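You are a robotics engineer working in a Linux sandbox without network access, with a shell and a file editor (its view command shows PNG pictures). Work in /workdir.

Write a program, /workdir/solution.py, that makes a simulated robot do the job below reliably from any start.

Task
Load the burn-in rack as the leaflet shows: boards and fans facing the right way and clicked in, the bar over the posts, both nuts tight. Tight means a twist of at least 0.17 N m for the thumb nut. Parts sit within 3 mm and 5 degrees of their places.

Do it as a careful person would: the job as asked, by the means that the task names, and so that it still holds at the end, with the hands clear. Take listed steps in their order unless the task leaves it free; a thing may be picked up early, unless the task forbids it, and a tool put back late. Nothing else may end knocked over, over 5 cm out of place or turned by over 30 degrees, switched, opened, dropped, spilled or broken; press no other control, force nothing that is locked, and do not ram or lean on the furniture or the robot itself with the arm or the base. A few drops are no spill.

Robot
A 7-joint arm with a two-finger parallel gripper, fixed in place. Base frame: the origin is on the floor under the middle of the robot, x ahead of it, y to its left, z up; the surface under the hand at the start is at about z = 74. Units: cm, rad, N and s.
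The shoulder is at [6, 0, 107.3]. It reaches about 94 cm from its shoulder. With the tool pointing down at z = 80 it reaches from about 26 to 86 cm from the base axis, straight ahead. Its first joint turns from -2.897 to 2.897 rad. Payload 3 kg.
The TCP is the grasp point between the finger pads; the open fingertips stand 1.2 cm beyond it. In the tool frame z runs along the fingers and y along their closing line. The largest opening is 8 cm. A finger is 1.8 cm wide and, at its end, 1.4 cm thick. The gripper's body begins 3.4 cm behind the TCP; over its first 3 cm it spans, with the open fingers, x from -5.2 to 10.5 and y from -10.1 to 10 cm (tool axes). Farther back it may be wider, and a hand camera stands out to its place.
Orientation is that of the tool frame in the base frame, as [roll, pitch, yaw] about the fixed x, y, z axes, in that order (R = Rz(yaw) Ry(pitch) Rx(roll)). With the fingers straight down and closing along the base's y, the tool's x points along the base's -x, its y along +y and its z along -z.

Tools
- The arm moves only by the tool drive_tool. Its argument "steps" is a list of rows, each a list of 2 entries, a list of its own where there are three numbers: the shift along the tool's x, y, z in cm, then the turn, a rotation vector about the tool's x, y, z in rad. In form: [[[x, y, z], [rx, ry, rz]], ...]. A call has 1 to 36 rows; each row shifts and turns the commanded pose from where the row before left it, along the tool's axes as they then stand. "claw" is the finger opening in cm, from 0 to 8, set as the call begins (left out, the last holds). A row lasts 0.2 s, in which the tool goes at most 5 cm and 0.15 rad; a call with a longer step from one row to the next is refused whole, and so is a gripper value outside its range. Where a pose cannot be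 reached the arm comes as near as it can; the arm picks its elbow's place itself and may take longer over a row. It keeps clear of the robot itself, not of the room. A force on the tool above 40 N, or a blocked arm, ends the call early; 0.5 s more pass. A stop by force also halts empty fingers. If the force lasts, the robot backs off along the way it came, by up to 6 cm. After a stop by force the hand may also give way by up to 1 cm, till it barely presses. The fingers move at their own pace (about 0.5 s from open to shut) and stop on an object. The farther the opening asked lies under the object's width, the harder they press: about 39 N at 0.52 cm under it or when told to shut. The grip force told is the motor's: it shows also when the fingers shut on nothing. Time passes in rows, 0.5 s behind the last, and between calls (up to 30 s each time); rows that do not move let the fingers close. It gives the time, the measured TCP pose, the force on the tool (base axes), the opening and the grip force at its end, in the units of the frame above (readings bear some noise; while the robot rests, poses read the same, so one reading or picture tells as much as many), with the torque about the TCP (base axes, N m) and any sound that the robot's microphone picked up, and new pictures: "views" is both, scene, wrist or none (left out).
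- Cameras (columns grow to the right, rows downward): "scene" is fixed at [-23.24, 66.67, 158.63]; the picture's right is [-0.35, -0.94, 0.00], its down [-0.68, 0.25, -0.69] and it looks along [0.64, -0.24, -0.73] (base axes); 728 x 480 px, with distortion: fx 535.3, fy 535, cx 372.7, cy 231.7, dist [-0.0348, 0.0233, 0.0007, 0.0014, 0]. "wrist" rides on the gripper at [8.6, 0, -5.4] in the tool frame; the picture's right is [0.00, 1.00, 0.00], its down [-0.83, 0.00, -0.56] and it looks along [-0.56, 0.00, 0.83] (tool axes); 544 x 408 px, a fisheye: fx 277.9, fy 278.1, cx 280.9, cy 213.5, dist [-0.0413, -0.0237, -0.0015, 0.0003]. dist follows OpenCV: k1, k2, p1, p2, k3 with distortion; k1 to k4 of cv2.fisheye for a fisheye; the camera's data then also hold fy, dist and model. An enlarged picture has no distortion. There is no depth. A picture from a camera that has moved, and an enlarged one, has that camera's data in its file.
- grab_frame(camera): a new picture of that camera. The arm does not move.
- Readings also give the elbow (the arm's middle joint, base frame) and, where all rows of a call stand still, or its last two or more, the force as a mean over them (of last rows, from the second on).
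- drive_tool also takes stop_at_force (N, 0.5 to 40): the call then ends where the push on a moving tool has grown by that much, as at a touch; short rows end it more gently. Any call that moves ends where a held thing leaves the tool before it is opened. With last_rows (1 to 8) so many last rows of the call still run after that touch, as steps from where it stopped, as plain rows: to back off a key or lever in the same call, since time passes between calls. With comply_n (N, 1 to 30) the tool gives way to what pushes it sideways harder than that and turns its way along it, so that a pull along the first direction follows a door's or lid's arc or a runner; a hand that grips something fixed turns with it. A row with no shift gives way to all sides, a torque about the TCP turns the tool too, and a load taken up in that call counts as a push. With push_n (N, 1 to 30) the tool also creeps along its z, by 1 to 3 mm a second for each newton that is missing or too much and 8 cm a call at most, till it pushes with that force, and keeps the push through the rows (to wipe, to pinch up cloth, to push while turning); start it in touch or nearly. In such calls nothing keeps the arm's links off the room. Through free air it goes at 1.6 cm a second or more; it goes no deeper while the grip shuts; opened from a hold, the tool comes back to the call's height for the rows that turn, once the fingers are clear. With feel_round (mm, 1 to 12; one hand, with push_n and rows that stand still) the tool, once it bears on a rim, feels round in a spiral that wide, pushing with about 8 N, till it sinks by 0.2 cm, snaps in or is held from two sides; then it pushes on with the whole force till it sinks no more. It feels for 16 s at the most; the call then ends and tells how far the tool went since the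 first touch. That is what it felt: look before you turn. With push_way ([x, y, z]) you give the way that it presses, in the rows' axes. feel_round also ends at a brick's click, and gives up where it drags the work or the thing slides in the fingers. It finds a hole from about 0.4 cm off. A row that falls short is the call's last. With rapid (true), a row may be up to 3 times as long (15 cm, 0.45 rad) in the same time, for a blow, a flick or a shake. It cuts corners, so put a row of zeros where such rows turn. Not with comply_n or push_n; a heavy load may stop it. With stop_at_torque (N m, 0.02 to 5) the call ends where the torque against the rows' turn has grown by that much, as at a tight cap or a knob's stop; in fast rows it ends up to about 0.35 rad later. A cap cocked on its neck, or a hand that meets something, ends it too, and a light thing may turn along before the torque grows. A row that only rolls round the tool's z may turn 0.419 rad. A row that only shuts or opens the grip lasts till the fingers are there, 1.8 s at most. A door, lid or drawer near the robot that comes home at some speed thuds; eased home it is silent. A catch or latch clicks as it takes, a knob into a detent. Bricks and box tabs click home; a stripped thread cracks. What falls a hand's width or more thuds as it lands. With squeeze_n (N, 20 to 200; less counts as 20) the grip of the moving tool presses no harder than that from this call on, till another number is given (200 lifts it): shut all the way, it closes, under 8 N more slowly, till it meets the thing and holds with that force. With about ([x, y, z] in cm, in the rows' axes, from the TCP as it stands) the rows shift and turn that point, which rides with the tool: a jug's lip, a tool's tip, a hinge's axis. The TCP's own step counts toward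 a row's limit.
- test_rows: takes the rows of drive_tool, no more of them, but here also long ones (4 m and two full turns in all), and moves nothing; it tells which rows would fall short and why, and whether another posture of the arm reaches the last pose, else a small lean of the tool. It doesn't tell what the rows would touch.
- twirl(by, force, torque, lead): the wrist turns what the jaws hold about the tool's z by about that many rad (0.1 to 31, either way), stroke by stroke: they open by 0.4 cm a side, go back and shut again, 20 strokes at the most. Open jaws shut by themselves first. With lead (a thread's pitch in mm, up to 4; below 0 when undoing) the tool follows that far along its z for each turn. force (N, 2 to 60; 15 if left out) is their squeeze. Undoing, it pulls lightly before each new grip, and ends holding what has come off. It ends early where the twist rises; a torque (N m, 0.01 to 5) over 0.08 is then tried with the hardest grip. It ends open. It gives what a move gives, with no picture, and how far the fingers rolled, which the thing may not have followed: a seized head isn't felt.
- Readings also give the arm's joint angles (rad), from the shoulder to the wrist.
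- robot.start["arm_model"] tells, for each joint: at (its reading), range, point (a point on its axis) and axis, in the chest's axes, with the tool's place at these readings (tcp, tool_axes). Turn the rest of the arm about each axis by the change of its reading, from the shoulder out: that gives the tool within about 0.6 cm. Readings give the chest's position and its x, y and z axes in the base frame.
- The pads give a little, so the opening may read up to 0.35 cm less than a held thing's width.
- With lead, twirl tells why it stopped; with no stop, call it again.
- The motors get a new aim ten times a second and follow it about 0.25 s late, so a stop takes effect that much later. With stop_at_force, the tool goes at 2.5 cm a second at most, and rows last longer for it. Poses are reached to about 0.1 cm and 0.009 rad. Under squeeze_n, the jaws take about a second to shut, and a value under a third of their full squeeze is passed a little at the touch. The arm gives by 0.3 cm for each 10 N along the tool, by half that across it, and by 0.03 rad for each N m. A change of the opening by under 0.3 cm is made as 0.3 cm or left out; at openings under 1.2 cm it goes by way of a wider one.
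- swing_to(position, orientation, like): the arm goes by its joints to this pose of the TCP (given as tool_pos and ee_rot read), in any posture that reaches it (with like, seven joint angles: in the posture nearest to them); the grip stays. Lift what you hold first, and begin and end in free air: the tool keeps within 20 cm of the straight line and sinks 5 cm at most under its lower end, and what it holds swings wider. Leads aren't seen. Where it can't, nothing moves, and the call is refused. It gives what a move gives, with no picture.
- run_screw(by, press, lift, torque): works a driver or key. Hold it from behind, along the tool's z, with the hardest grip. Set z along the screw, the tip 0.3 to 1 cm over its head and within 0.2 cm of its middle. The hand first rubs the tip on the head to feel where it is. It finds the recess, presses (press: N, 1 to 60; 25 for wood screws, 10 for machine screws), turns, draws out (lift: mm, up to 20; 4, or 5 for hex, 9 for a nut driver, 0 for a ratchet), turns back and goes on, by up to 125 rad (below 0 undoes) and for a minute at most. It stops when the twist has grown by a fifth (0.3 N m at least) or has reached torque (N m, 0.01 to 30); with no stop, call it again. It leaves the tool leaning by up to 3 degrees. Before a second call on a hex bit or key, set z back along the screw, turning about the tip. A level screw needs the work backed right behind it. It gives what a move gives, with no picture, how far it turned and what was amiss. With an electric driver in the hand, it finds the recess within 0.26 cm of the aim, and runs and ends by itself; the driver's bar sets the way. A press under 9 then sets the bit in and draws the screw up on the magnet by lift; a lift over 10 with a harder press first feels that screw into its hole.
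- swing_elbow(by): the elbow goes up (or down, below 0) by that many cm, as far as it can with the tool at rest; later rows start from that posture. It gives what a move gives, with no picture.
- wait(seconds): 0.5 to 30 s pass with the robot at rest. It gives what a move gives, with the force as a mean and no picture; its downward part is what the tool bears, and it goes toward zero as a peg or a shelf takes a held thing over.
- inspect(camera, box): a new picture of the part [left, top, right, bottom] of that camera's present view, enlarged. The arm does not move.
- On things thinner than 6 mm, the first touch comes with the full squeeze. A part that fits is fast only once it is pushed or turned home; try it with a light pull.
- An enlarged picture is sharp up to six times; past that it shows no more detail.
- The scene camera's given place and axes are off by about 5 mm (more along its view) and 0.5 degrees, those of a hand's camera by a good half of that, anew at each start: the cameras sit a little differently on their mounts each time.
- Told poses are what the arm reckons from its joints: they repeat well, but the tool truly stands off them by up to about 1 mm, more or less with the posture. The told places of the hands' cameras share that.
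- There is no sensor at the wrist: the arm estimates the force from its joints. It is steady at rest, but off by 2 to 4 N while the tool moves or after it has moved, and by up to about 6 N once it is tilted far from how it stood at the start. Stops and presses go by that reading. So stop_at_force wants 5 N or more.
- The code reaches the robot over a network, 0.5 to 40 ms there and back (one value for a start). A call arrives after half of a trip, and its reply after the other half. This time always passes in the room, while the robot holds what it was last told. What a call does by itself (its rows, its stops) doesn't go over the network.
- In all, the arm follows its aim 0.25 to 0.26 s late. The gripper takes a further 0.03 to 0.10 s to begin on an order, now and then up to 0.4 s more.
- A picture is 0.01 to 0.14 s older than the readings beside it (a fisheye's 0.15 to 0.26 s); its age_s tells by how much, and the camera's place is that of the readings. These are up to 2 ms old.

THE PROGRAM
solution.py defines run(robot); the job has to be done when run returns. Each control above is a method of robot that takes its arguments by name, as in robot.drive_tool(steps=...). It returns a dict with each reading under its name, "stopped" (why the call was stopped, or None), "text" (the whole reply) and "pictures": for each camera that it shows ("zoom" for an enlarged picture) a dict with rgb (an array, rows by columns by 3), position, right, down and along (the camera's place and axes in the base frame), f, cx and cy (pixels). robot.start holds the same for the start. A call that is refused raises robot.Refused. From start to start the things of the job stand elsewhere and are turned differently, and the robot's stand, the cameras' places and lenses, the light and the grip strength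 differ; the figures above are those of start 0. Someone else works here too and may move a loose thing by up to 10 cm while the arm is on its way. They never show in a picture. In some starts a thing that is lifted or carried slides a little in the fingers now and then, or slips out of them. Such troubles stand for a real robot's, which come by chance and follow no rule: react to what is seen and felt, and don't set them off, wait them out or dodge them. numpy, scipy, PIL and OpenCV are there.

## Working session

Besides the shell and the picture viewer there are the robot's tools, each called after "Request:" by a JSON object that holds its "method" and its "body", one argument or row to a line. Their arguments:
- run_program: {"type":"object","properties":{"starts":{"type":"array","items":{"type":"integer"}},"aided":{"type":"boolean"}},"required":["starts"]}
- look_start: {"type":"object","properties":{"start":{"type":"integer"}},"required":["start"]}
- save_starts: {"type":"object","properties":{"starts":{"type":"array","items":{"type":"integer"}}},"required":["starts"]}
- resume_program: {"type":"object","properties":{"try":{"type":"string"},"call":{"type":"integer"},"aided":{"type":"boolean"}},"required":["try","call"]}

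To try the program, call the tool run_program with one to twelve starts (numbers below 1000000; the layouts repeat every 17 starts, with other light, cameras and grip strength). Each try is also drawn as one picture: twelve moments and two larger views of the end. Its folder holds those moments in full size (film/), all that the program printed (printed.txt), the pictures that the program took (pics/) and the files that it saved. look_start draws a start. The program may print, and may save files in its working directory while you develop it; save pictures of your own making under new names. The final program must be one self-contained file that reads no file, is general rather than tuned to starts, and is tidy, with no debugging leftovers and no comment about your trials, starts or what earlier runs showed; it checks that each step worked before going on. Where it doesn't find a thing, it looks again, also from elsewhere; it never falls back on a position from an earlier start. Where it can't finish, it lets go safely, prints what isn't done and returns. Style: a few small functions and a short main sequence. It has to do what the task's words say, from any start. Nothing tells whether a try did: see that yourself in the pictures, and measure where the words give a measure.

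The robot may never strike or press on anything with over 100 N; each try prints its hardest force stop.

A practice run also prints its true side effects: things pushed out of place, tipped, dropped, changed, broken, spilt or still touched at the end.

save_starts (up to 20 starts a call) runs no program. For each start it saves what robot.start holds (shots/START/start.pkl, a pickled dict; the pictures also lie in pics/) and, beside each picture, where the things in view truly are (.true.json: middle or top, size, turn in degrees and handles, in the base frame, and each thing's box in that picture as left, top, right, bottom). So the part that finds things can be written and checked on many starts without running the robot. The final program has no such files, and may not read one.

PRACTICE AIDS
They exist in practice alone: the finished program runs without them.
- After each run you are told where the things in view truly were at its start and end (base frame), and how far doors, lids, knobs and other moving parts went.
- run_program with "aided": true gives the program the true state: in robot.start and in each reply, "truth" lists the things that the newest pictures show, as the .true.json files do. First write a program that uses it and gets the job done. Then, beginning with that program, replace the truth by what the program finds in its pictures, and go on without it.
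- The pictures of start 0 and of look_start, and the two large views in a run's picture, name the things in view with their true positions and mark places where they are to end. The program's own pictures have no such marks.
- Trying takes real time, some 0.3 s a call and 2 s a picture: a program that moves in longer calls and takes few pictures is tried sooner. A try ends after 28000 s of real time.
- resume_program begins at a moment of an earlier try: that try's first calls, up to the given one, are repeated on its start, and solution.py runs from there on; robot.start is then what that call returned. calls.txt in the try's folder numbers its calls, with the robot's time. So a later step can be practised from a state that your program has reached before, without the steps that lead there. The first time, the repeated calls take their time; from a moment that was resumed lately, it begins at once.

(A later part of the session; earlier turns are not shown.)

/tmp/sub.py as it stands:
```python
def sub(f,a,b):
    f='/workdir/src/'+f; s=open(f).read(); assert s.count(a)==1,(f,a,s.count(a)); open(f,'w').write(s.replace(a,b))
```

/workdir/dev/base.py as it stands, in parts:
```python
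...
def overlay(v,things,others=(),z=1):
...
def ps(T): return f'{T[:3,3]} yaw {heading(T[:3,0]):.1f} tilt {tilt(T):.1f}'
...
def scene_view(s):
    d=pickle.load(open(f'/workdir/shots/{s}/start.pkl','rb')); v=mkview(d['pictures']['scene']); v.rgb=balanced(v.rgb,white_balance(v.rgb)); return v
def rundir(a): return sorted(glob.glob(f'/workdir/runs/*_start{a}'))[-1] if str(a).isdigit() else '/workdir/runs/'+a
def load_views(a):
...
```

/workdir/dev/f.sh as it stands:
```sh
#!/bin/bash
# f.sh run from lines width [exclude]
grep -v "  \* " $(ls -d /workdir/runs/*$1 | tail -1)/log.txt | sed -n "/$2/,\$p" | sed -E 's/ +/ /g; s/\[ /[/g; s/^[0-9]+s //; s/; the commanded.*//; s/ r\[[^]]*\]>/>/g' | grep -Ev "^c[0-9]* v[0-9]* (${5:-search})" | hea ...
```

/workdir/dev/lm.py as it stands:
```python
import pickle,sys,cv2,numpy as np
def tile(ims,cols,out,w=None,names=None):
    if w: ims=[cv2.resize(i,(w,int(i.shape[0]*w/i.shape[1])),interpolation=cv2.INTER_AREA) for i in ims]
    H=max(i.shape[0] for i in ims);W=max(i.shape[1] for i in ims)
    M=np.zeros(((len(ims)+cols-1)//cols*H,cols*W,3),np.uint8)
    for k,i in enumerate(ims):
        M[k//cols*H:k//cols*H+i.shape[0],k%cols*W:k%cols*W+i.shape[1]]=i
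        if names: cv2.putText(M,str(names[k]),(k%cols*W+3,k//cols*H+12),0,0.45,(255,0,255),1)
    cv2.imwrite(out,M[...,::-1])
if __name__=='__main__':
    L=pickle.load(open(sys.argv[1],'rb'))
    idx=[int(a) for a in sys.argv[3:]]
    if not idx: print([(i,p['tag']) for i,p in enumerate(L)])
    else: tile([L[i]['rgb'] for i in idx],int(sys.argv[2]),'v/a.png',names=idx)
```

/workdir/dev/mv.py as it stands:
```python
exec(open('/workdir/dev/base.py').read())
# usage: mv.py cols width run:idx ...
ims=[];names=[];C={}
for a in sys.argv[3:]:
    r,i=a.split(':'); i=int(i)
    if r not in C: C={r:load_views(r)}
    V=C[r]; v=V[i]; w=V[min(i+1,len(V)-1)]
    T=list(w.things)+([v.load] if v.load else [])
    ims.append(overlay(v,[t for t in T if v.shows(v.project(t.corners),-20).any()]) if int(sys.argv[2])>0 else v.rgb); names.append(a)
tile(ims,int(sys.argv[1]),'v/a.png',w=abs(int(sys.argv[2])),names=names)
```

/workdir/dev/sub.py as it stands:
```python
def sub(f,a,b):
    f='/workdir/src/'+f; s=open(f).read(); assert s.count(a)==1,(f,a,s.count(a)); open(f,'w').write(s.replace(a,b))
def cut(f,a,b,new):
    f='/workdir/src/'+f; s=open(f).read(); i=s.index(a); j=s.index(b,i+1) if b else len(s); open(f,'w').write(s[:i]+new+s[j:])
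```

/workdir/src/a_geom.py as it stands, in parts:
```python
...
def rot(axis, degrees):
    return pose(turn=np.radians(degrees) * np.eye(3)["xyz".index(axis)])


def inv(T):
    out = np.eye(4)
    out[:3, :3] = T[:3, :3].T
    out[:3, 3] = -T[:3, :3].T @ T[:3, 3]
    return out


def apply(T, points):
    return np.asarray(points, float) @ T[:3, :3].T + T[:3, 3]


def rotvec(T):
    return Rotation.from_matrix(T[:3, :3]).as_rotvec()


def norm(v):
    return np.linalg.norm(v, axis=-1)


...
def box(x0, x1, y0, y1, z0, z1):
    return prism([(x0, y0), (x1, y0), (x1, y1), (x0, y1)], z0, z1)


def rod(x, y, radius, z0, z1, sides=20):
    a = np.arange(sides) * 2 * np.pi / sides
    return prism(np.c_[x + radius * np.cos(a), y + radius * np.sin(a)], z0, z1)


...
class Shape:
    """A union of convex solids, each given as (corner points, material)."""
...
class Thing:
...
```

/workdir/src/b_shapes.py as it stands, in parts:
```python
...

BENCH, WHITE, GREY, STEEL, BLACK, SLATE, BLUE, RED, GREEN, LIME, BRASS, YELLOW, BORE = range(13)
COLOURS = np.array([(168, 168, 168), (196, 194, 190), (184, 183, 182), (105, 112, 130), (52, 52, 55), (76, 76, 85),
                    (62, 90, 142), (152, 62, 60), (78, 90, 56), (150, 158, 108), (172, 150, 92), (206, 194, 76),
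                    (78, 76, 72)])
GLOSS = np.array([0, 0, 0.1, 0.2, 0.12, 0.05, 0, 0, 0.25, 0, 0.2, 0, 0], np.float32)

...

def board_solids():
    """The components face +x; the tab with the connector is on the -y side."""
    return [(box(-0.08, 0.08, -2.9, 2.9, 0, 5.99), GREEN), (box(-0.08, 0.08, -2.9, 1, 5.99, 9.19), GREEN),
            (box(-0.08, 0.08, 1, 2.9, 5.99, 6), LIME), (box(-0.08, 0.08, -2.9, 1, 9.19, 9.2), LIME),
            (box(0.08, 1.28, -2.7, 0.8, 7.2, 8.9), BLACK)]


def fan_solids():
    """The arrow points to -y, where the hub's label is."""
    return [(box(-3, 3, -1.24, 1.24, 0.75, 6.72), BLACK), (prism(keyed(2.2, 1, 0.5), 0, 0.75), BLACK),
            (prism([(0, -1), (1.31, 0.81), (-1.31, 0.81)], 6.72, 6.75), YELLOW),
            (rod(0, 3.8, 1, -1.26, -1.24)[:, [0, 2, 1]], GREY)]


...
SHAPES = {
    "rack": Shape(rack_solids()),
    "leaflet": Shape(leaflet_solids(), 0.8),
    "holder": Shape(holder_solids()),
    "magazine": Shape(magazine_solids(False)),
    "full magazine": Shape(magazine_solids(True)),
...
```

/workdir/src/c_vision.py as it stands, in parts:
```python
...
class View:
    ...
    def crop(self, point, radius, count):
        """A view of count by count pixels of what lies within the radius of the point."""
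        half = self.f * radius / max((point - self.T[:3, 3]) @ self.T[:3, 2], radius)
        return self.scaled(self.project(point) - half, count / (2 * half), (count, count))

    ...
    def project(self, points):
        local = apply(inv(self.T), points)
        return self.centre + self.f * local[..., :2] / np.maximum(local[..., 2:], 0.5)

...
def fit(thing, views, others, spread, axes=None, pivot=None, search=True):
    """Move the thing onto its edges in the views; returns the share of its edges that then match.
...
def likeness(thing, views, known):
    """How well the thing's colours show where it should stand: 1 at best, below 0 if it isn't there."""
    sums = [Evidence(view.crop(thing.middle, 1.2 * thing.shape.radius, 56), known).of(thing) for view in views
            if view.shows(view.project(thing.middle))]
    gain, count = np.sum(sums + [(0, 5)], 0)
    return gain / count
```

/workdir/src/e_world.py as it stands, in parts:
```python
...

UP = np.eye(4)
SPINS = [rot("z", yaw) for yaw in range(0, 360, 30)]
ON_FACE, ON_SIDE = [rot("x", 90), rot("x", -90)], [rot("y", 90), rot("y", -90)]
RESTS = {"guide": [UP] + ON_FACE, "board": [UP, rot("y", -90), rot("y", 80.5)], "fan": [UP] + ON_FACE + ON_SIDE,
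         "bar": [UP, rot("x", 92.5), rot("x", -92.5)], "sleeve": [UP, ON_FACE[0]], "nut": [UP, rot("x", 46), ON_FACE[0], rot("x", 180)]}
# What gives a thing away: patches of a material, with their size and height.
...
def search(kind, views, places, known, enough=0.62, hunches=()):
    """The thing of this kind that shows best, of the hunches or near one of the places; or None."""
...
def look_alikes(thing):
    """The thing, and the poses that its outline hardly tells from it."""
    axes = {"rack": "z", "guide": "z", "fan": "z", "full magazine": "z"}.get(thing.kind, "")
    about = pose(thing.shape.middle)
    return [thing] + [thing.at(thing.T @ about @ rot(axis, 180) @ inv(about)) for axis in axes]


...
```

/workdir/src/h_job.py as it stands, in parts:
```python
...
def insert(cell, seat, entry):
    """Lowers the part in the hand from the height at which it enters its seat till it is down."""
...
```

```bash
cd /workdir && dev/f.sh 030_start23 "INJECT board" 50 190 "search|load|aim|hover|pressed|lowered"
```

```text
c347 v67 INJECT board at [-6.95 0.06 17.45]
c347 v67 TROUBLE injected
c358 v70 surveyed [board<[4.75 39.7 78.6 ] yaw 60.3 tilt 0.4>] missing []
c370 v74 size_up board<[3.6 39.22 79.12] yaw 47.3 tilt 8.1> [-0.04 -0.02] [-1.15 -0.49 0.52]
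c381 v77 surveyed [board<[-0.87 70.7 74.22] yaw -101.0 tilt 80.2>] missing []
c397 v81 size_up board<[-0.87 70.71 74.22] yaw -101.0 tilt 80.2> [-0.31 -0.31] [-0. 0. -0.]
c406 v84 surveyed [board<[3.14 41.26 75.52] yaw 132.6 tilt 103.8>] missing []
c418 v88 size_up board<[2.95 40.23 75.53] yaw 135.5 tilt 103.4> [-0.29 -0.30] [-0.19 -1.03 0. ]
c428 v91 surveyed [board<[-1.41 71.28 74.23] yaw -101.2 tilt 80.3>] missing []
c443 v95 size_up board<[-1.41 71.28 74.23] yaw -101.1 tilt 80.3> [-0.31 -0.31] [0. -0.01 0. ]
c461 v100 joints [1.78 -0.47 -1.08 2.34 -0.47 1.08 -1.64] [44.13 27.17 104.95]
c476 v104 surveyed [board<[-11.85 21.98 74.26] yaw -156.0 tilt 80.4>] missing []
c476 v104 TROUBLE a board was not found
c493 v108 size_up board<[-12.17 21.98 74.26] yaw -146.9 tilt 81.1> [0.01 -0.29] [-0.31 -0. 0. ]
c498 v109 joints [2.85 -0.39 -0.89 2.77 -0.47 0.86 -0.54] [-7.97 30.52 91.24]
c499 v109 joints [2.85 -0.39 -0.89 2.77 -0.47 0.86 -0.57] [-7.97 30.62 91.27]
c500 v109 joints [2.85 -0.39 -0.89 2.77 -0.47 0.86 -0.57] [-7.97 30.62 91.27]
c501 v109 joints [2.85 -0.39 -0.89 2.77 -0.47 0.86 -0.57] [-7.97 30.62 91.27]
c503 v110 joints [2.85 -0.39 -0.89 2.77 -0.48 0.86 -0.59] [-8.12 30.57 91.33]
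c504 v110 joints [2.85 -0.39 -0.89 2.77 -0.48 0.86 -0.59] [-8.12 30.57 91.33]
c505 v110 joints [2.85 -0.39 -0.89 2.77 -0.48 0.86 -0.59] [-8.12 30.57 91.33]
c506 v110 joints [2.85 -0.39 -0.89 2.77 -0.48 0.86 -0.59] [-8.12 30.57 91.33]
c507 v111 surveyed [board<[-12.67 46.05 78.59] yaw -40.1 tilt 4.7>] missing []
c523 v115 size_up board<[-12.74 46.32 78.54] yaw -43.8 tilt 5.6> [-0.14 -0.17] [-0.07 0.28 -0.05]
c544 v120 joints [1.50 -0.33 -0.84 2.37 -0.28 1.01 -1.78] [44.07 26.98 104.74]
c552 v122 joints [1.04 0.44 -0.84 1.69 0.35 1.16 -3.56] [67.29 21.11 104.96]
c556 v123 joints [0.97 -0.27 -0.79 2.34 -0.23 1.01 -0.72] [53. 6.8 104.95]
c557 v123 joints [0.97 -0.27 -0.79 2.34 -0.23 1.01 -0.72] [53. 6.8 104.95]
c601 v136 surveyed [] missing [board]
c608 v138 size_up board<[20.74 58.95 79.37] yaw -125.8 tilt 3.5> [0.80] [-0.04 0.08 0.12]
c608 v138 plan board (0, -1, 0) 0 True <[31.81 42.4 76.2 ]> lean 3.54 0.05
c619 v140 TROUBLE a part has slipped out of the fingers
c631 v143 surveyed [board<[18.74 57.35 77.91] yaw -126.1 tilt 48.9> board<[16.83 53.44 79.36] yaw -125.8 tilt 5.3>] missing []
c645 v147 size_up board<[16.82 53.47 79.35] yaw -125.8 tilt 5.4> [0.58 0.58 0.58 0.58] [-0.01 0.02 -0.01]
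c645 v147 plan board (1, -1, 0) 0 True <[31.81 42.4 76.2 ]> lean 5.41 0.05
c676 v153 eased 10 <[-0.1 0.27 3.84]> [-0.1 0.1 9.4]
c677 v153 eased 15 <[-0.17 0.35 3.72]> [0.8 0.4 13.4]
c678 v153 eased 12 <[0.05 -0.02 2.43]> [-1.8 -1.8 2.1]
c703 v157 eased 10 <[-0.07 0.05 3.54]> [-0.4 -2.1 9.1]
c704 v157 eased 15 <[-0.16 0.08 3.49]> [-1. -2.1 13.9]
c705 v157 eased 12 <[0.09 0.18 2.12]> [-0.8 -4.3 4. ]
c710 v159 TROUBLE the board has slid too far in the fingers
c724 v161 joints [0.91 0.13 0.70 2.42 -0.14 0.62 -1.94] [3.38 48.95 90.62]
c725 v161 joints [0.91 0.13 0.70 2.42 -0.14 0.62 -1.94] [3.38 48.95 90.62]
c726 v161 joints [0.91 0.13 0.70 2.42 -0.14 0.62 -1.94] [3.38 48.95 90.62]
c731 v163 size_up board<[-0.66 47.6 74.53] yaw -42.0 tilt 85.9> [-0.37 0.55 -0.32 0.55] [-2.58 -0.46 -2.54]
c731 v163 plan board (4, -1, 35) 0 False <[-12.64 48. 74.08]> lean 5.93 0.50
c765 v167 joints [1.06 0.36 0.74 2.37 -0.49 0.55 -2.51] [-8.01 48.35 85.12]
c776 v170 size_up board<[-8.52 47.6 74.2 ] yaw -1.8 tilt 81.3> [-0.12 -0.41] [-0.52 -0.4 -0.04]
c789 v173 surveyed [board<[-12.32 59.22 74.63] yaw -14.9 tilt 90.5>] missing []
```

```bash
cd /workdir && python dev/mv.py 4 400 030_start22:44 030_start22:45 030_start22:46 030_start22:48 030_start22:166 030_start22:167 030_start23:67 030_start23:68 030_start23:69 030_start23:71 030_start23:167 030_start23:169
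```

```text
(no output)
```

View /workdir/v/a.png

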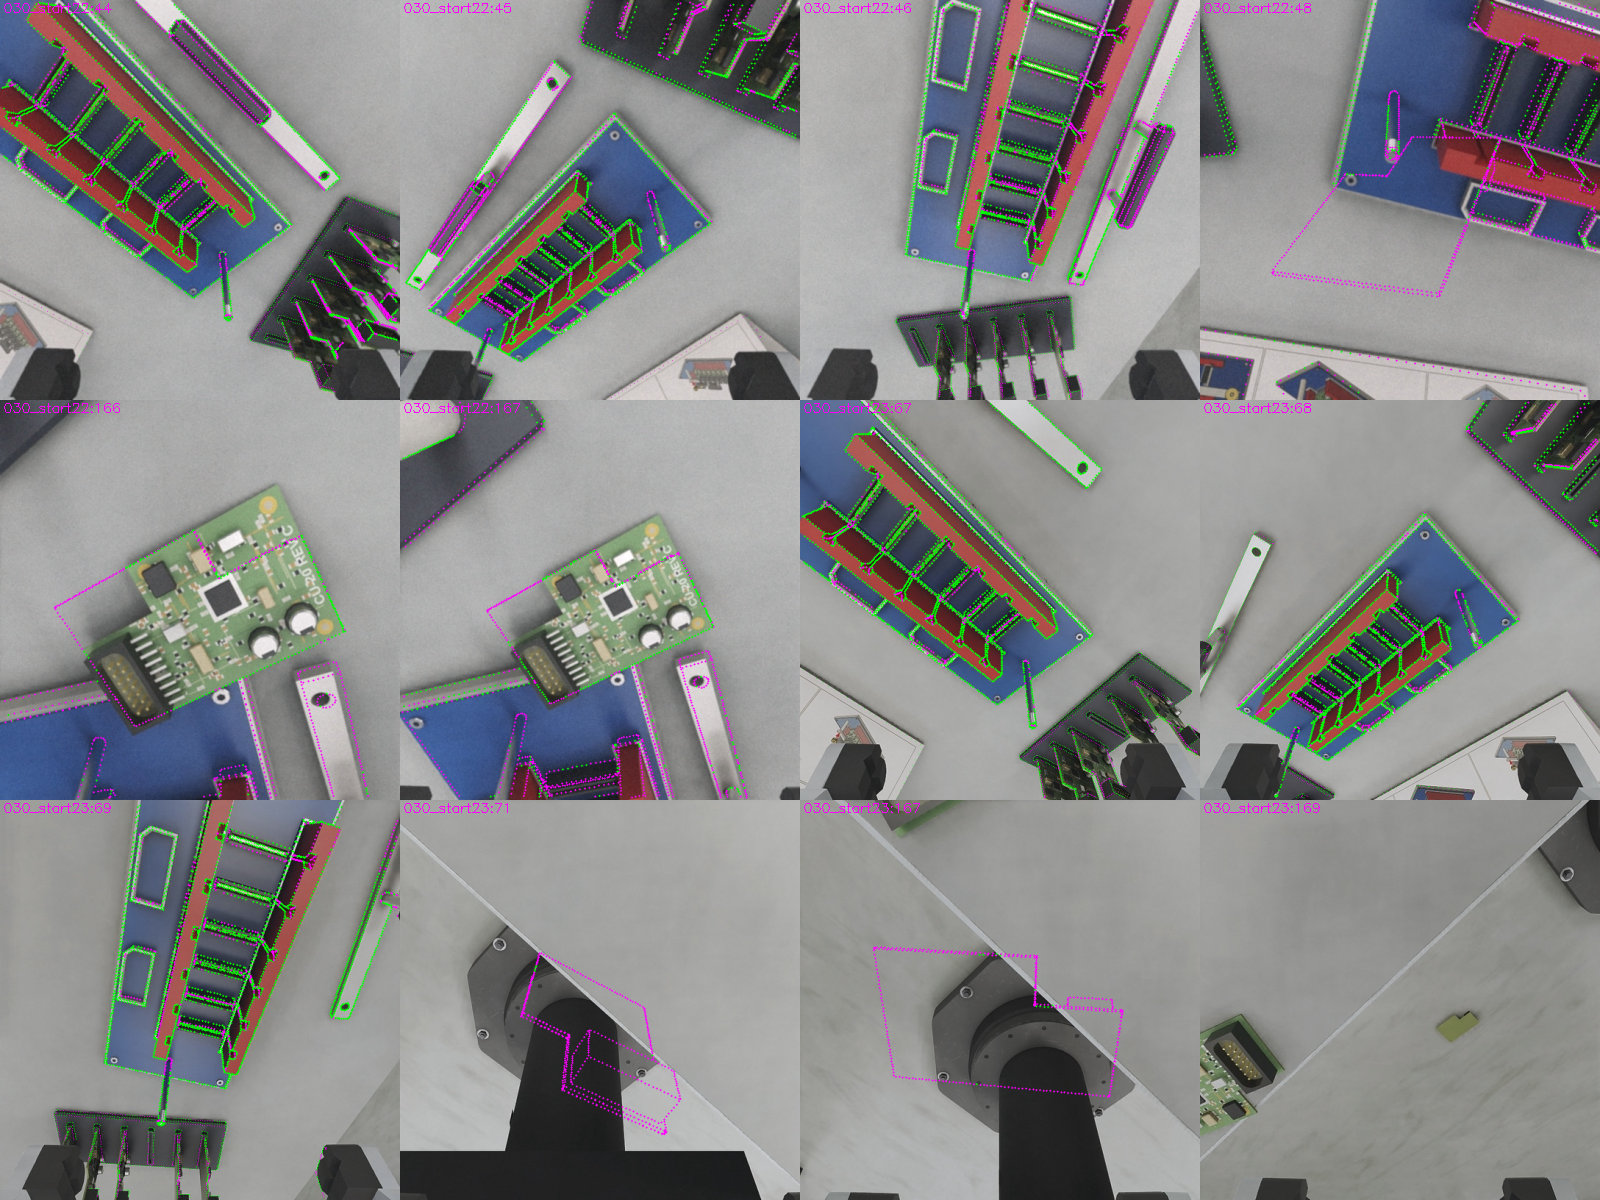

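```bash
cd /workdir && cat > dev/slips.py <<'E'
import glob,re,sys
for d in sorted(glob.glob('/workdir/runs/'+sys.argv[1]+'_start*')):
    try: L=open(d+'/log.txt').read().split('\n')
    except: continue
    step='';out=[]
    for i,l in enumerate(L):
        if '=====' in l: step=l.split('=====')[1].strip().replace(' ','')
        if 'left the tool' in l and '  * ' in l:
            m=re.search(r'\} ([\d.]+) \[([^\]]*)\].*row (\d+)',l)
            if m: out.append(f"{step}:SLIP z{float(m[2].split()[2])-74:.0f} row{m[3]}")
        m=re.search(r' load \[.*<\[([^\]]*)\] r\[([^\]]*)\]',l)
        if m:
            p=[float(x) for x in m[1].split()]; r=[float(x) for x in m[2].split()]
            if abs(r[1])>4 or abs(p[0])>.45 or abs(p[2])>.45:
                s=f"{step}:slide({p[0]:.1f},{p[2]:.1f},{r[1]:.0f})"
                if not out or out[-1].split(':')[0]!=step or 'SLIP' in out[-1]: out.append(s)
    print(d.split('/')[-1],step,'|',' '.join(out))
E
python dev/slips.py "02[5-9]"; python dev/slips.py 030
```

```text
025_start3  | 
026_start3  | 
027_start0 nut14 | bar12:slide(-0.5,0.0,-2)
027_start1 nut14 | 
027_start10 board6 | 
027_start11 sleeve10 | 
027_start12 nut14 | 
027_start5 nut14 | fan8:slide(0.0,-0.0,4) sleeve10:slide(-0.6,0.1,1) nut14:SLIP z5 row8
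027_start7 nut14 | 
027_start9 board7 | board6:SLIP z17 row5
029_start10 nut14 | 
029_start11 nut14 | 
029_start13 nut14 | board7:SLIP z21 row15 board7:SLIP z11 row5
029_start14 nut14 | 
029_start15 nut13 | nut13:SLIP z13 row3 nut13:slide(-0.2,-0.5,0) nut13:SLIP z17 row16
029_start16 sleeve11 | 
029_start2 nut14 | guide1:SLIP z9 row3
029_start3 nut13 | guide1:SLIP z11 row14 nut13:SLIP z11 row18
029_start4 board7 | board2:SLIP z21 row21 board6:slide(0.2,0.5,-1)
029_start6 nut14 | 
029_start8 nut14 | nut14:slide(-0.2,0.6,1)
029_start9 sleeve11 | guide0:SLIP z10 row4 board3:SLIP z15 row4 board7:slide(0.2,0.9,-0) sleeve11:SLIP z18 row21 sleeve11:SLIP z9 row5
030_start17  | 
030_start18 fan8 | 
030_start19 nut14 | bar12:slide(-0.5,-0.2,-0)
030_start20 board7 | 
030_start21 board6 | guide1:SLIP z7 row29
030_start22 board3 | guide1:SLIP z10 row4 board3:SLIP z18 row5 board3:SLIP z15 row36
030_start23 board2 | guide0:SLIP z15 row12 board2:SLIP z15 row4 board2:slide(1.5,-0.2,13)
030_start24 nut14 | board6:slide(0.1,0.3,-4) fan8:SLIP z12 row20 fan8:SLIP z15 row8 nut13:SLIP z9 row8
030_start26 nut14 | 
030_start27 fan9 | board7:SLIP z21 row8 board7:SLIP z24 row26
030_start32 board7 | board6:slide(1.5,-0.3,14)
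030_start33 fan9 | guide1:SLIP z15 row29 board4:slide(0.1,0.7,-0)
```

```bash
cd /workdir && cat > dev/t20.py <<'E'
exec(open('/workdir/dev/base.py').read())
ims=[]
for s in (1,4,5,6,13,16):
    ims.append(scene_view(s).rgb)
tile(ims,3,'v/a.png',w=600,names=(1,4,5,6,13,16))
E
python dev/t20.py
```

```text
(no output)
```

View /workdir/v/a.png

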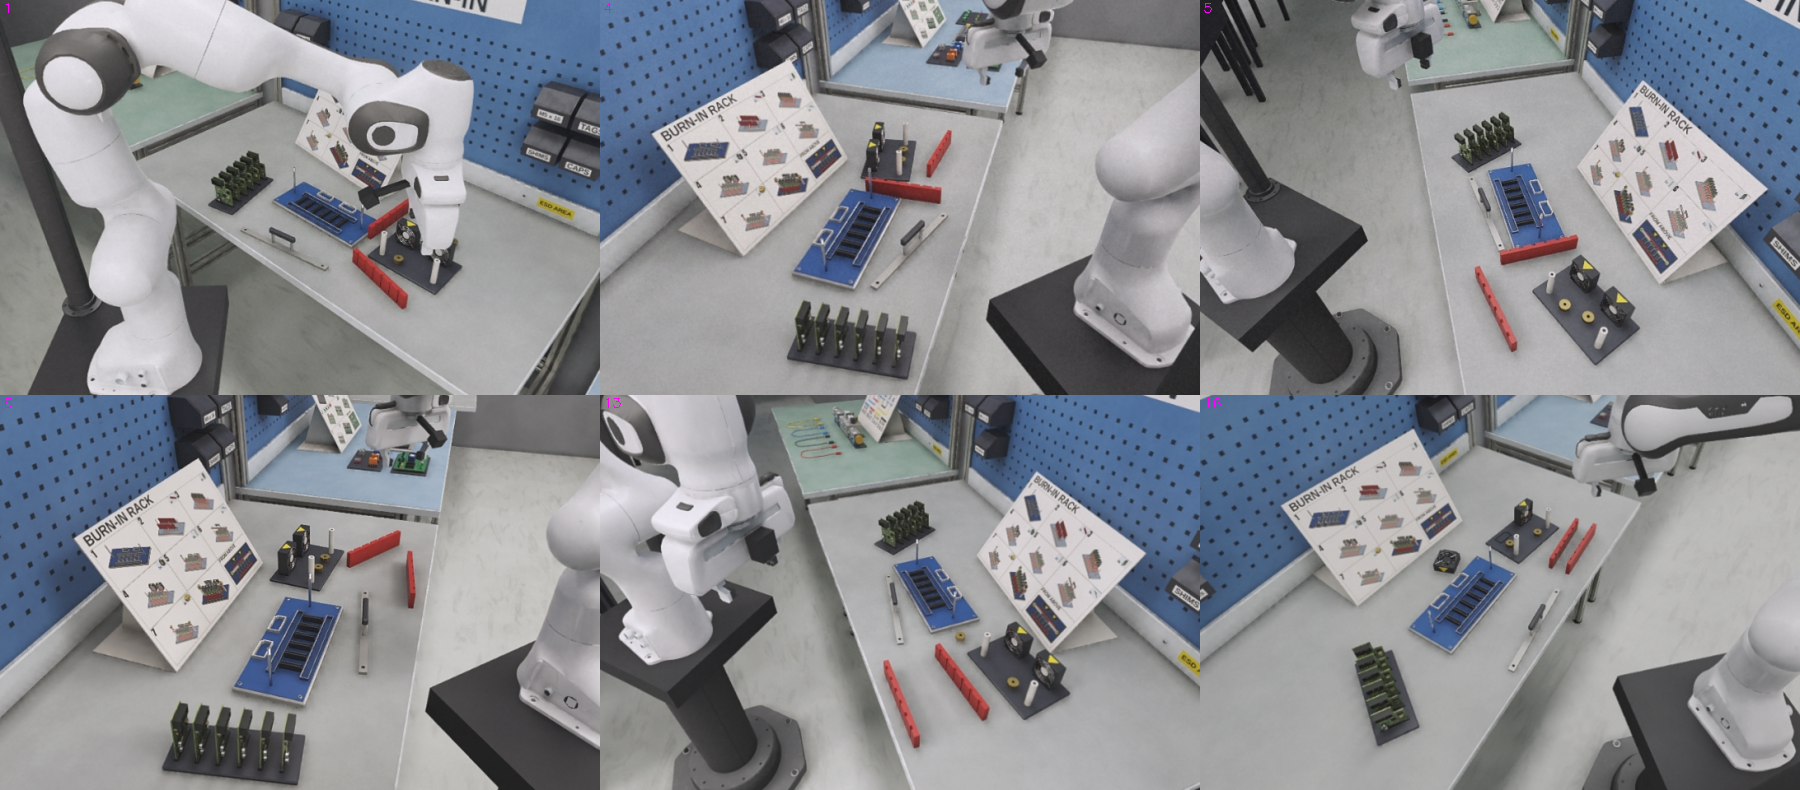

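```bash
cd /workdir && dev/f.sh 030_start33 "===== guide 1" 26 190 "search|joints|pressed"; dev/f.sh 030_start23 "c645" 18 190 "search|joints|pressed"; grep -B6 "row 16 steps" runs/030_start24/log.txt | cut -c1-200
```

```text
c270 v59 ===== guide 1
c277 v61 size_up guide<[59.05 20.79 76.17] yaw 140.5 tilt 0.0> [0.93 0.75 0.99] [-0.06 -0.13 0.07]
c277 v61 plan guide (0, -1, 0) 0 True <[41.58 48.83 75.36]> lean 0.04 0.03
c284 v62 hover 0.98 <[-0.06 -0.05 -0.02]>
c297 v63 load [0.88] <[-0. -0.04 0.04]>
c300 v63 INJECT guide at [31.26 -10.15 14.03]
c300 v63 TROUBLE injected
c312 v66 shifted sleeve<[59.59 35.18 78.33] yaw -2.8 tilt 9.3> sleeve<[59.12 35.38 78.29] yaw -2.7 tilt 0.2> 0.72
c312 v66 surveyed [guide<[58.84 21.47 76.14] yaw 144.4 tilt 0.0>] missing []
c319 v68 size_up guide<[58.84 21.48 76.2 ] yaw 144.4 tilt 0.1> [0.94 0.82 0.99] [0. 0.01 0.05]
c319 v68 plan guide (0, -1, 0) 0 True <[41.58 48.83 75.36]> lean 0.07 0.03
c324 v69 hover 0.96 <[-0. -0.04 -0.03]>
c335 v70 load [0.90] <[-0.09 -0.07 0.07]>
c336 v70 TROUBLE a part has slipped out of the fingers
c347 v73 surveyed [guide<[56.04 32.97 76.88] yaw 61.3 tilt 4.7>] missing []
c353 v75 size_up guide<[56.05 32.93 76.85] yaw 61.3 tilt 4.8> [0.83 0.76 0.69] [0. -0.04 -0.02]
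c353 v75 plan guide (0, 1, 0) 0 True <[41.58 48.83 75.36]> lean 4.83 0.03
c357 v76 hover 0.80 <[-0.18 0.01 -0. ]>
c372 v77 load [0.76] <[-0.2 0.13 0. ]>
c377 v78 load [0.69 0.45] <[-0.21 -0.05 0. ]>
c377 v78 aim 0.50 <[0.1 0.08 0.06]> off <[-0.1 -0.25 2.57]>
c384 v79 load [0.76] <[-0.19 -0.05 0.08]>
c384 v79 aim 0.55 <[0.08 0.06 0.05]> off <[0.01 0.1 1.13]>
c390 v79 lowered <[0.03 0.03 -0.09]> [0.4 -1.1 1.8]
c392 v80 load [0.77] <[-0.19 -0.07 0.06]>
c397 v81 sits guide [0.82 0.87] [-0.01 -0.02 -0. ] [-0.11 -0.48 -179.86]
c645 v147 size_up board<[16.82 53.47 79.35] yaw -125.8 tilt 5.4> [0.58 0.58 0.58 0.58] [-0.01 0.02 -0.01]
c645 v147 plan board (1, -1, 0) 0 True <[31.81 42.4 76.2 ]> lean 5.41 0.05
c649 v148 hover 0.94 <[-0.01 0.03 -0.01]>
c655 v149 load [0.47 0.36 0.75] <[1.47 -0.05 -0.25]>
c658 v150 load [0.29 0.65] <[0.22 -0.12 0. ]>
c660 v151 aim 0.70 <[-0. -0.06 0. ]> off <[-3.04 0.26 5.59]>
c667 v152 load [0.92] <[0.25 -0.12 -0.03]>
c669 v153 aim 0.74 <[-0.01 -0.05 -0. ]> off <[-1.28 0.08 4.06]>
c675 v153 lowered <[-0.01 0.24 3.94]> [1.8 1.2 6.2]
c676 v153 eased 10 <[-0.1 0.27 3.84]> [-0.1 0.1 9.4]
c677 v153 eased 15 <[-0.17 0.35 3.72]> [0.8 0.4 13.4]
c678 v153 eased 12 <[0.05 -0.02 2.43]> [-1.8 -1.8 2.1]
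c681 v154 load [0.17 0.22 0.47] <[0.59 0. -0.2 ]>
c683 v155 aim 0.74 <[-0. -0.05 0.01]> off <[-3.32 -0.13 4.7 ]>
c693 v156 load [0.34 0.81] <[0.56 -0.02 -0.08]>
c696 v157 aim 0.72 <[-0.01 -0.03 0.02]> off <[-1.49 -0. 3.73]>
c702 v157 lowered <[-0.03 0.1 3.58]> [-1.1 -3.3 4. ]
c703 v157 eased 10 <[-0.07 0.05 3.54]> [-0.4 -2.1 9.1]
3727s c1128 v230   * swing_elbow {'by': 20} 2380.40 [14.42 45.89 85.48] [-0.40 -0.70 -1.10] 6.97 out of reach, approached as far as the arm can: row 1
3808s c1139 v234 search fan [0.73@13,46/90 0.73@13,46/90 0.54@13,46/92 0.54@13,46/92 0.50@14,46/89 0.50@14,46/89]
3822s c1139 v234 size_up fan<[13.17 46.   75.19] yaw 89.8 tilt 90.0> [0.57 0.52 0.80 0.57 0.52 0.80 0.85] [-0.83 -0.   -0.06]
3976s c1139 v234 plan fan (6, 1, 0) 0 False <[54.    9.99 74.  ] r[  0.   0. 180.]> lean 45.01 45.00
3984s c1144 v235 hover 1.00 <[-0.02 -0.04  0.01] r[ 0.05  0.04 -0.07]>
3990s c1159 v236 load [0.98] <[ 0.04 -0.   -0.04] r[-0.06 -0.69 -0.04]>
3993s c1160 v236 TROUBLE row 16 steps farther than a row can; nothing moved
```

```bash
cd /workdir && dev/f.sh 030_start33 "c397" 12 190 "search|joints|pressed"; grep -E "c6(55|58|67|81|93) .* load" runs/030_start23/log.txt | cut -c1-200;  python dev/mv.py 4 400 030_start23:147 030_start23:148 030_start23:149 030_start23:151 030_start23:153 030_start23:155 030_start32:76 030_start32:83 030_start33:73 030_start33:74 030_start33:80 030_start33:81
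```

```text
c397 v81 sits guide [0.82 0.87] [-0.01 -0.02 -0. ] [-0.11 -0.48 -179.86]
c407 v84 sits guide [0.67 0.58] [0.02 0. 0.01] [-0.13 -0.12 0.09]
c407 v84 ===== board 2
c415 v86 size_up board<[30.78 75.64 79.6 ] yaw -166.3 tilt 3.2> [0.76] [0.04 -0.04 0.31]
c415 v86 plan board (0, -1, 0) 0 True <[38.58 56.44 76.2 ]> lean 3.15 0.03
c420 v87 hover 0.74 <[0.05 -0.13 -0.01]>
c435 v88 load [0.66 0.70] <[-0.22 0.08 0.18]>
c438 v88 INJECT board at [-7.15 0.21 17.34]
c438 v88 TROUBLE injected
c449 v91 shifted board<[27.54 74.89 79.31] yaw -166.2 tilt 3.7> board<[27.29 75.15 79.2 ] yaw -167.4 tilt 3.8> 0.70
c449 v91 surveyed [board<[26.52 43.68 74.82] yaw 143.5 tilt 90.2>] missing []
c463 v95 size_up board<[26.48 43.75 75.51] yaw 48.9 tilt 98.8> [0.66 0.66 0.66 0.66] [-0.04 0.08 0.7 ]
3184s c655 v149 load [0.47 0.36 0.75] <[ 1.47 -0.05 -0.25] r[ 0.14 13.1  -0.21]>
3193s c658 v150 load [0.29 0.65] <[ 0.22 -0.12  0.  ] r[ 0.11  0.08 -0.26]>
3201s c667 v152 load [0.92] <[ 0.25 -0.12 -0.03] r[ 0.24 -8.74  0.15]>
3221s c681 v154 load [0.17 0.22 0.47] <[ 0.59  0.   -0.2 ] r[ -0.55 -35.78   3.76]>
3231s c693 v156 load [0.34 0.81] <[ 0.56 -0.02 -0.08] r[ -0.33 -46.91   5.3 ]>
```

View /workdir/v/a.png

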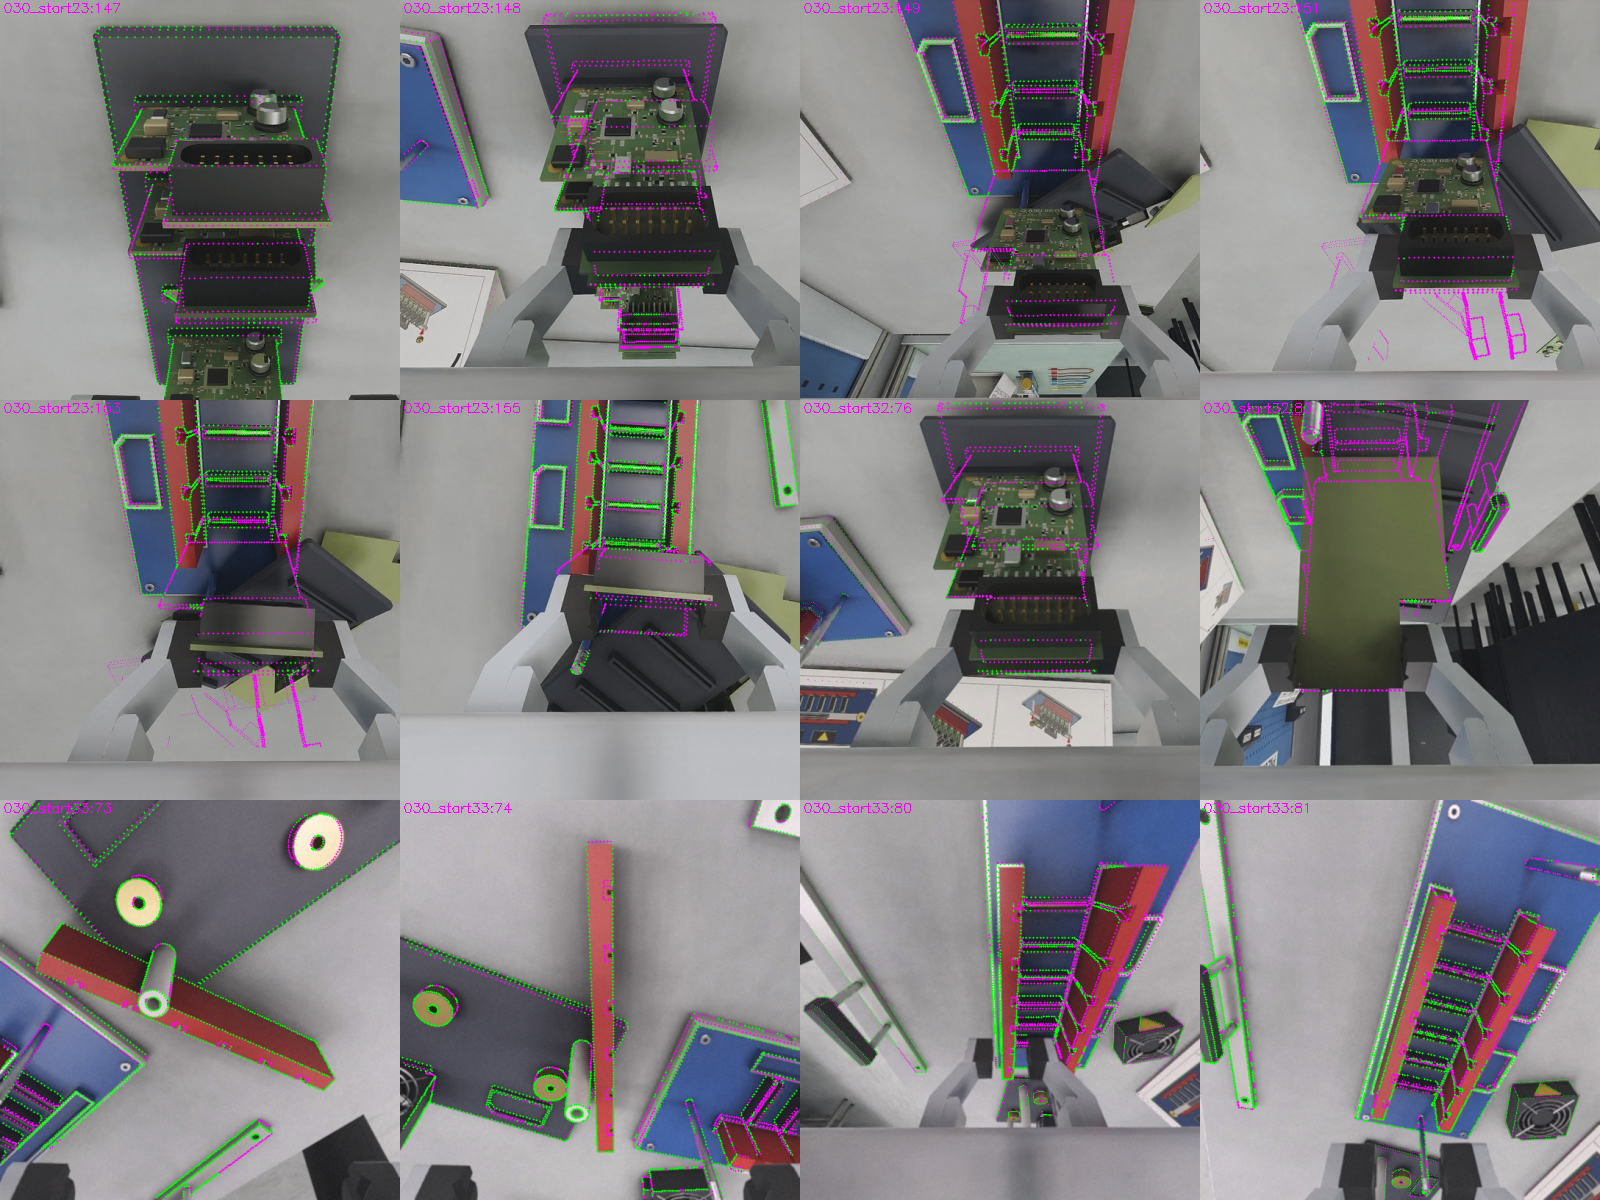

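```bash
cd /workdir && cat > dev/t21.py <<'E'
exec(open('/workdir/dev/base.py').read())
V=load_views('030_start33')
ims=[]
for i in (161,162):
    v=V[i]; b=min((t for t in V[163].things if t.kind=='board'),key=lambda t:norm(v.project(t.middle)-v.size/2)); print(ps(b.T))
    for h in (0.08,0.85):
        g=np.mgrid[-0.5:9.7:0.025,-3.4:3.4:0.025]; P=np.dstack([np.full(g[0].shape,h),g[1],g[0]])
        px=np.float32(v.project(apply(b.T,P))); im=cv2.remap(v.rgb,px[...,0],px[...,1],cv2.INTER_LINEAR)
        for z in range(0,10): im[int((z+.5)/.025),::4]=255
        for y in range(-3,4): im[::4,int((y+3.4)/.025)]=255
        ims.append(im)
cv2.imwrite('v/a.png',cv2.resize(np.hstack(ims),None,fx=1.4,fy=1.4)[...,::-1])
E
python dev/t21.py
```

```text
[53.83 65.5  74.19] yaw 64.9 tilt 89.7
[53.83 65.5  74.19] yaw 64.9 tilt 89.7
```

View /workdir/v/a.png

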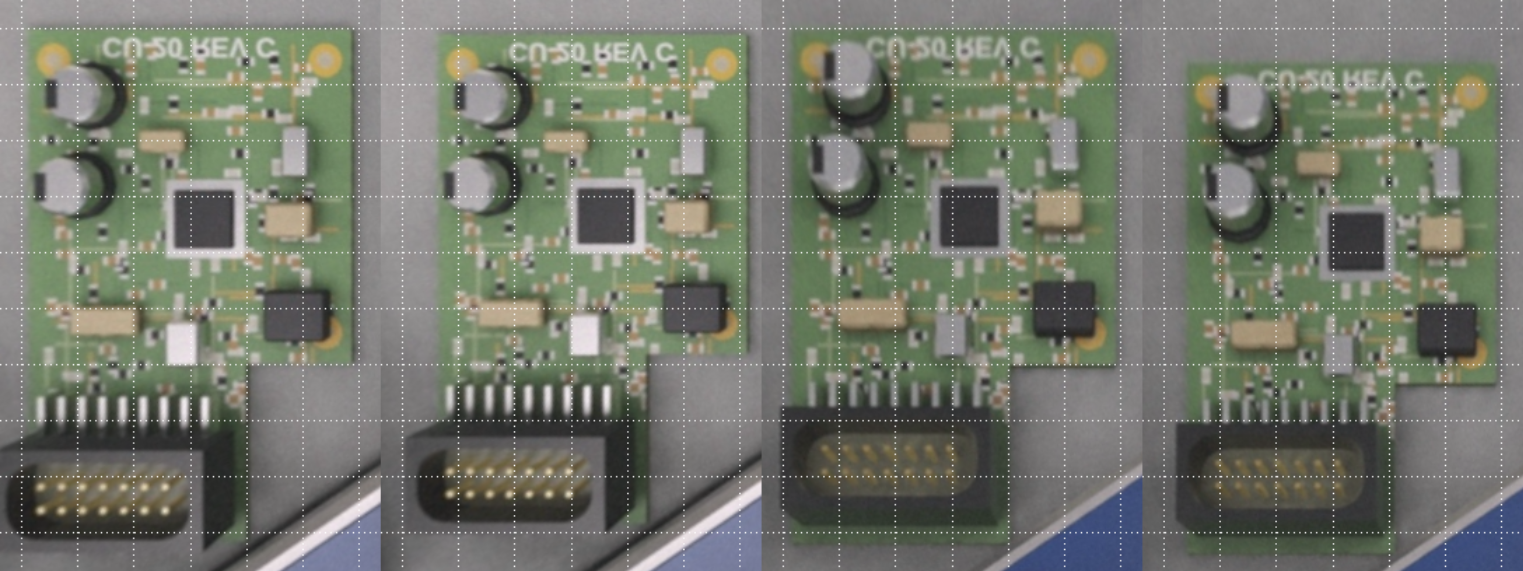

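```bash
cd /workdir && rm -rf /tmp/src_bak3 && cp -r src /tmp/src_bak3 && cat > /tmp/e.py <<'E'
import sys; sys.path.insert(0,'/workdir/dev')
from sub import *
sub('b_shapes.py','BRASS, YELLOW, BORE = range(13)','BRASS, YELLOW, BORE, OLIVE = range(14)')
sub('b_shapes.py','(78, 76, 72)])','(78, 76, 72), (125, 133, 80)])')
sub('b_shapes.py','0.25, 0, 0.2, 0, 0], np.float32)','0.25, 0, 0.2, 0, 0, 0.3], np.float32)')
cut('b_shapes.py','def board_solids','def fan_solids','''def board_solids():
    """The components face +x; the tab with the connector is on the -y side."""
    return [(box(-0.08, 0.08, -2.9, 2.9, 0, 5.99), GREEN), (box(-0.08, 0.08, -2.9, 1, 5.99, 9.19), GREEN),
            (box(-0.09, -0.08, -2.9, 2.9, 0, 6), OLIVE), (box(-0.09, -0.08, -2.9, 1, 6, 9.2), OLIVE),
            (box(-0.08, 0.08, 1, 2.9, 5.99, 6), LIME), (box(-0.08, 0.08, -2.9, 1, 9.19, 9.2), LIME),
            (box(0.08, 1.28, -2.7, 0.8, 7.2, 8.9), BLACK), (box(0.08, 0.2, -0.28, 0.78, 2.88, 3.92), BLACK),
            (box(0.08, 0.45, 1.4, 2.45, 4.7, 5.58), BLACK), (rod(1.22, -1.72, 0.42, 0.08, 0.75, 12)[:, ::-1], STEEL)]


''')
sub('e_world.py','"guide": [UP] + ON_FACE, "board": [UP, rot("y", -90), rot("y", 80.5)], "fan": [UP] + ON_FACE + ON_SIDE,','"guide": [UP, OVER] + ON_FACE, "board": [UP, rot("y", -90), rot("y", 86)], "fan": [UP] + ON_FACE + ON_SIDE,')
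sub('e_world.py','UP = np.eye(4)\n','UP, OVER = np.eye(4), rot("x", 180)\n')
sub('e_world.py','ON_FACE[0], rot("x", 180)]}','ON_FACE[0], OVER]}')
sub('e_world.py','"guide": "z", "fan"','"guide": "xyz", "fan"')
E
python /tmp/e.py; cat > dev/t22.py <<'E'
exec(open('/workdir/dev/base.py').read())
import re
old={}; exec(open('/tmp/src_bak3/a_geom.py').read()+open('/tmp/src_bak3/b_shapes.py').read(),old)
OLD=Shape(old['board_solids'](),0.15)
for run in sys.argv[1:]:
    V=load_views(run); L=open(rundir(run)+'/log.txt').read()
    for m in list(re.finditer(r'v(\d+) (hover|load|sits board|size_up board)',L)):
        i=int(m[1])-1; v=V[i]; w=V[min(i+1,len(V)-1)]
        if m[2]=='load':
            if v.load.kind!='board': continue
            b=v.load; others=v.things
        else:
            c=[t for t in (w if m[2][0]=='s' and m[2][1:3]=='iz' else v).things if t.kind=='board']
            if not c: continue
            b=min(c,key=lambda t:norm(v.project(t.middle)-v.size/2)); others=[t for t in (w if m[2][1:3]=='iz' else v).things if t is not b]
            if norm(v.project(b.middle)-v.size/2)>v.size[0]/5: continue
        out=[]
        for S in (OLD,SHAPES['board']):
            t=Thing('board',S,b.T); sh=fit(t,[v],others,[.15,.15,.15,1,1,1]); out.append((sh,likeness(t,[v],others),t.T))
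        d=inv(out[0][2])@out[1][2]
        print(i,m[2][:7],f'{out[0][0]:.2f}>{out[1][0]:.2f} like {out[0][1]:.2f}>{out[1][1]:.2f}',d[:3,3],f'{np.degrees(norm(rotvec(d))):.1f}')
E
python dev/t22.py 029_start13 2>&1 | awk 'NR<=14 || NR>40' | head -44
```

```text
34 size_up 0.94>0.84 like 0.82>0.83 [ 0. -0.  0.] 0.0
35 hover 0.95>0.87 like 0.85>0.85 [-0.  0. -0.] 0.0
36 load 0.77>0.73 like 0.76>0.75 [-0.  0. -0.] 0.0
37 load 0.81>0.68 like 0.73>0.76 [ 0. -0. -0.] 0.0
39 load 0.82>0.68 like 0.74>0.77 [ 0. -0. -0.] 0.0
41 load 0.80>0.69 like 0.63>0.69 [ 0. -0. -0.] 0.0
42 sits bo 0.73>0.71 like 0.69>0.69 [-0.06  0.01  0.01] 0.5
44 size_up 0.97>0.95 like 0.59>0.66 [ 0.01 -0.    0.01] 0.1
45 hover 0.95>0.87 like 0.83>0.86 [ 0. -0. -0.] 0.0
46 load 0.75>0.72 like 0.75>0.75 [-0.02  0.01  0.  ] 0.1
47 load 0.82>0.69 like 0.61>0.64 [ 0.  0. -0.] 0.0
49 load 0.81>0.70 like 0.47>0.51 [-0.01  0.   -0.  ] 0.0
51 load 0.73>0.62 like 0.35>0.45 [ 0.   -0.   -0.01] 0.1
52 sits bo 0.83>0.75 like 0.45>0.49 [-0.01 -0.    0.  ] 0.1
93 load 0.84>0.77 like 0.37>0.38 [ 0. -0. -0.] 0.2
100 size_up 0.73>0.71 like 0.57>0.58 [ 0.06 -0.01  0.  ] 0.3
101 hover 0.78>0.67 like 0.52>0.53 [ 0.01 -0.    0.01] 0.1
102 load 0.85>0.78 like 0.35>0.36 [ 0.   -0.01 -0.  ] 0.2
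103 load 0.89>0.77 like 0.70>0.70 [ 0.02 -0.01 -0.  ] 0.2
105 load 0.88>0.75 like 0.73>0.73 [ 0.   -0.01 -0.  ] 0.2
107 load 0.77>0.69 like 0.41>0.45 [ 0.02 -0.01 -0.  ] 0.1
109 size_up 0.79>0.82 like 0.62>0.62 [-0.02  0.05 -0.02] 0.3
110 hover 0.90>0.76 like 0.51>0.54 [ 0.01  0.   -0.01] 0.1
111 load 0.71>0.63 like 0.49>0.58 [-0. -0. -0.] 0.0
112 load 0.77>0.65 like 0.54>0.57 [ 0.01 -0.    0.  ] 0.1
114 load 0.80>0.67 like 0.47>0.54 [ 0. -0.  0.] 0.1
116 load 0.74>0.57 like 0.29>0.39 [-0.01 -0.   -0.  ] 0.1
117 sits bo 0.81>0.73 like 0.48>0.53 [-0.01 -0.    0.  ] 0.1
213 sits bo 0.48>0.43 like 0.55>0.52 [-0. -0. -0.] 0.0
213 sits bo 0.48>0.43 like 0.55>0.52 [-0. -0. -0.] 0.0
213 sits bo 0.48>0.43 like 0.55>0.52 [-0. -0. -0.] 0.0
213 sits bo 0.48>0.43 like 0.55>0.52 [-0. -0. -0.] 0.0
213 sits bo 0.48>0.43 like 0.55>0.52 [-0. -0. -0.] 0.0
213 sits bo 0.48>0.43 like 0.55>0.52 [-0. -0. -0.] 0.0
```

```bash
cd /workdir && cat > dev/t23.py <<'E'
exec(open('/workdir/dev/base.py').read())
V=load_views('029_start13'); ims=[]
for i in (35,47,103,110):
    v=V[i]; c=[v.load] if v.load else [t for t in v.things if t.kind=='board']
    b=min(c,key=lambda t:norm(v.project(t.middle)-v.size/2)); o=[t for t in v.things if t is not b]
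    fit(b,[v],o,[.15,.15,.15,1,1,1]); w=v.crop(apply(b.T,(0,0,3.5)),4,600); ims.append(overlay(w,[b],o))
tile(ims,2,'v/a.png',w=600)
E
python dev/t23.py
```

```text
(no output)
```

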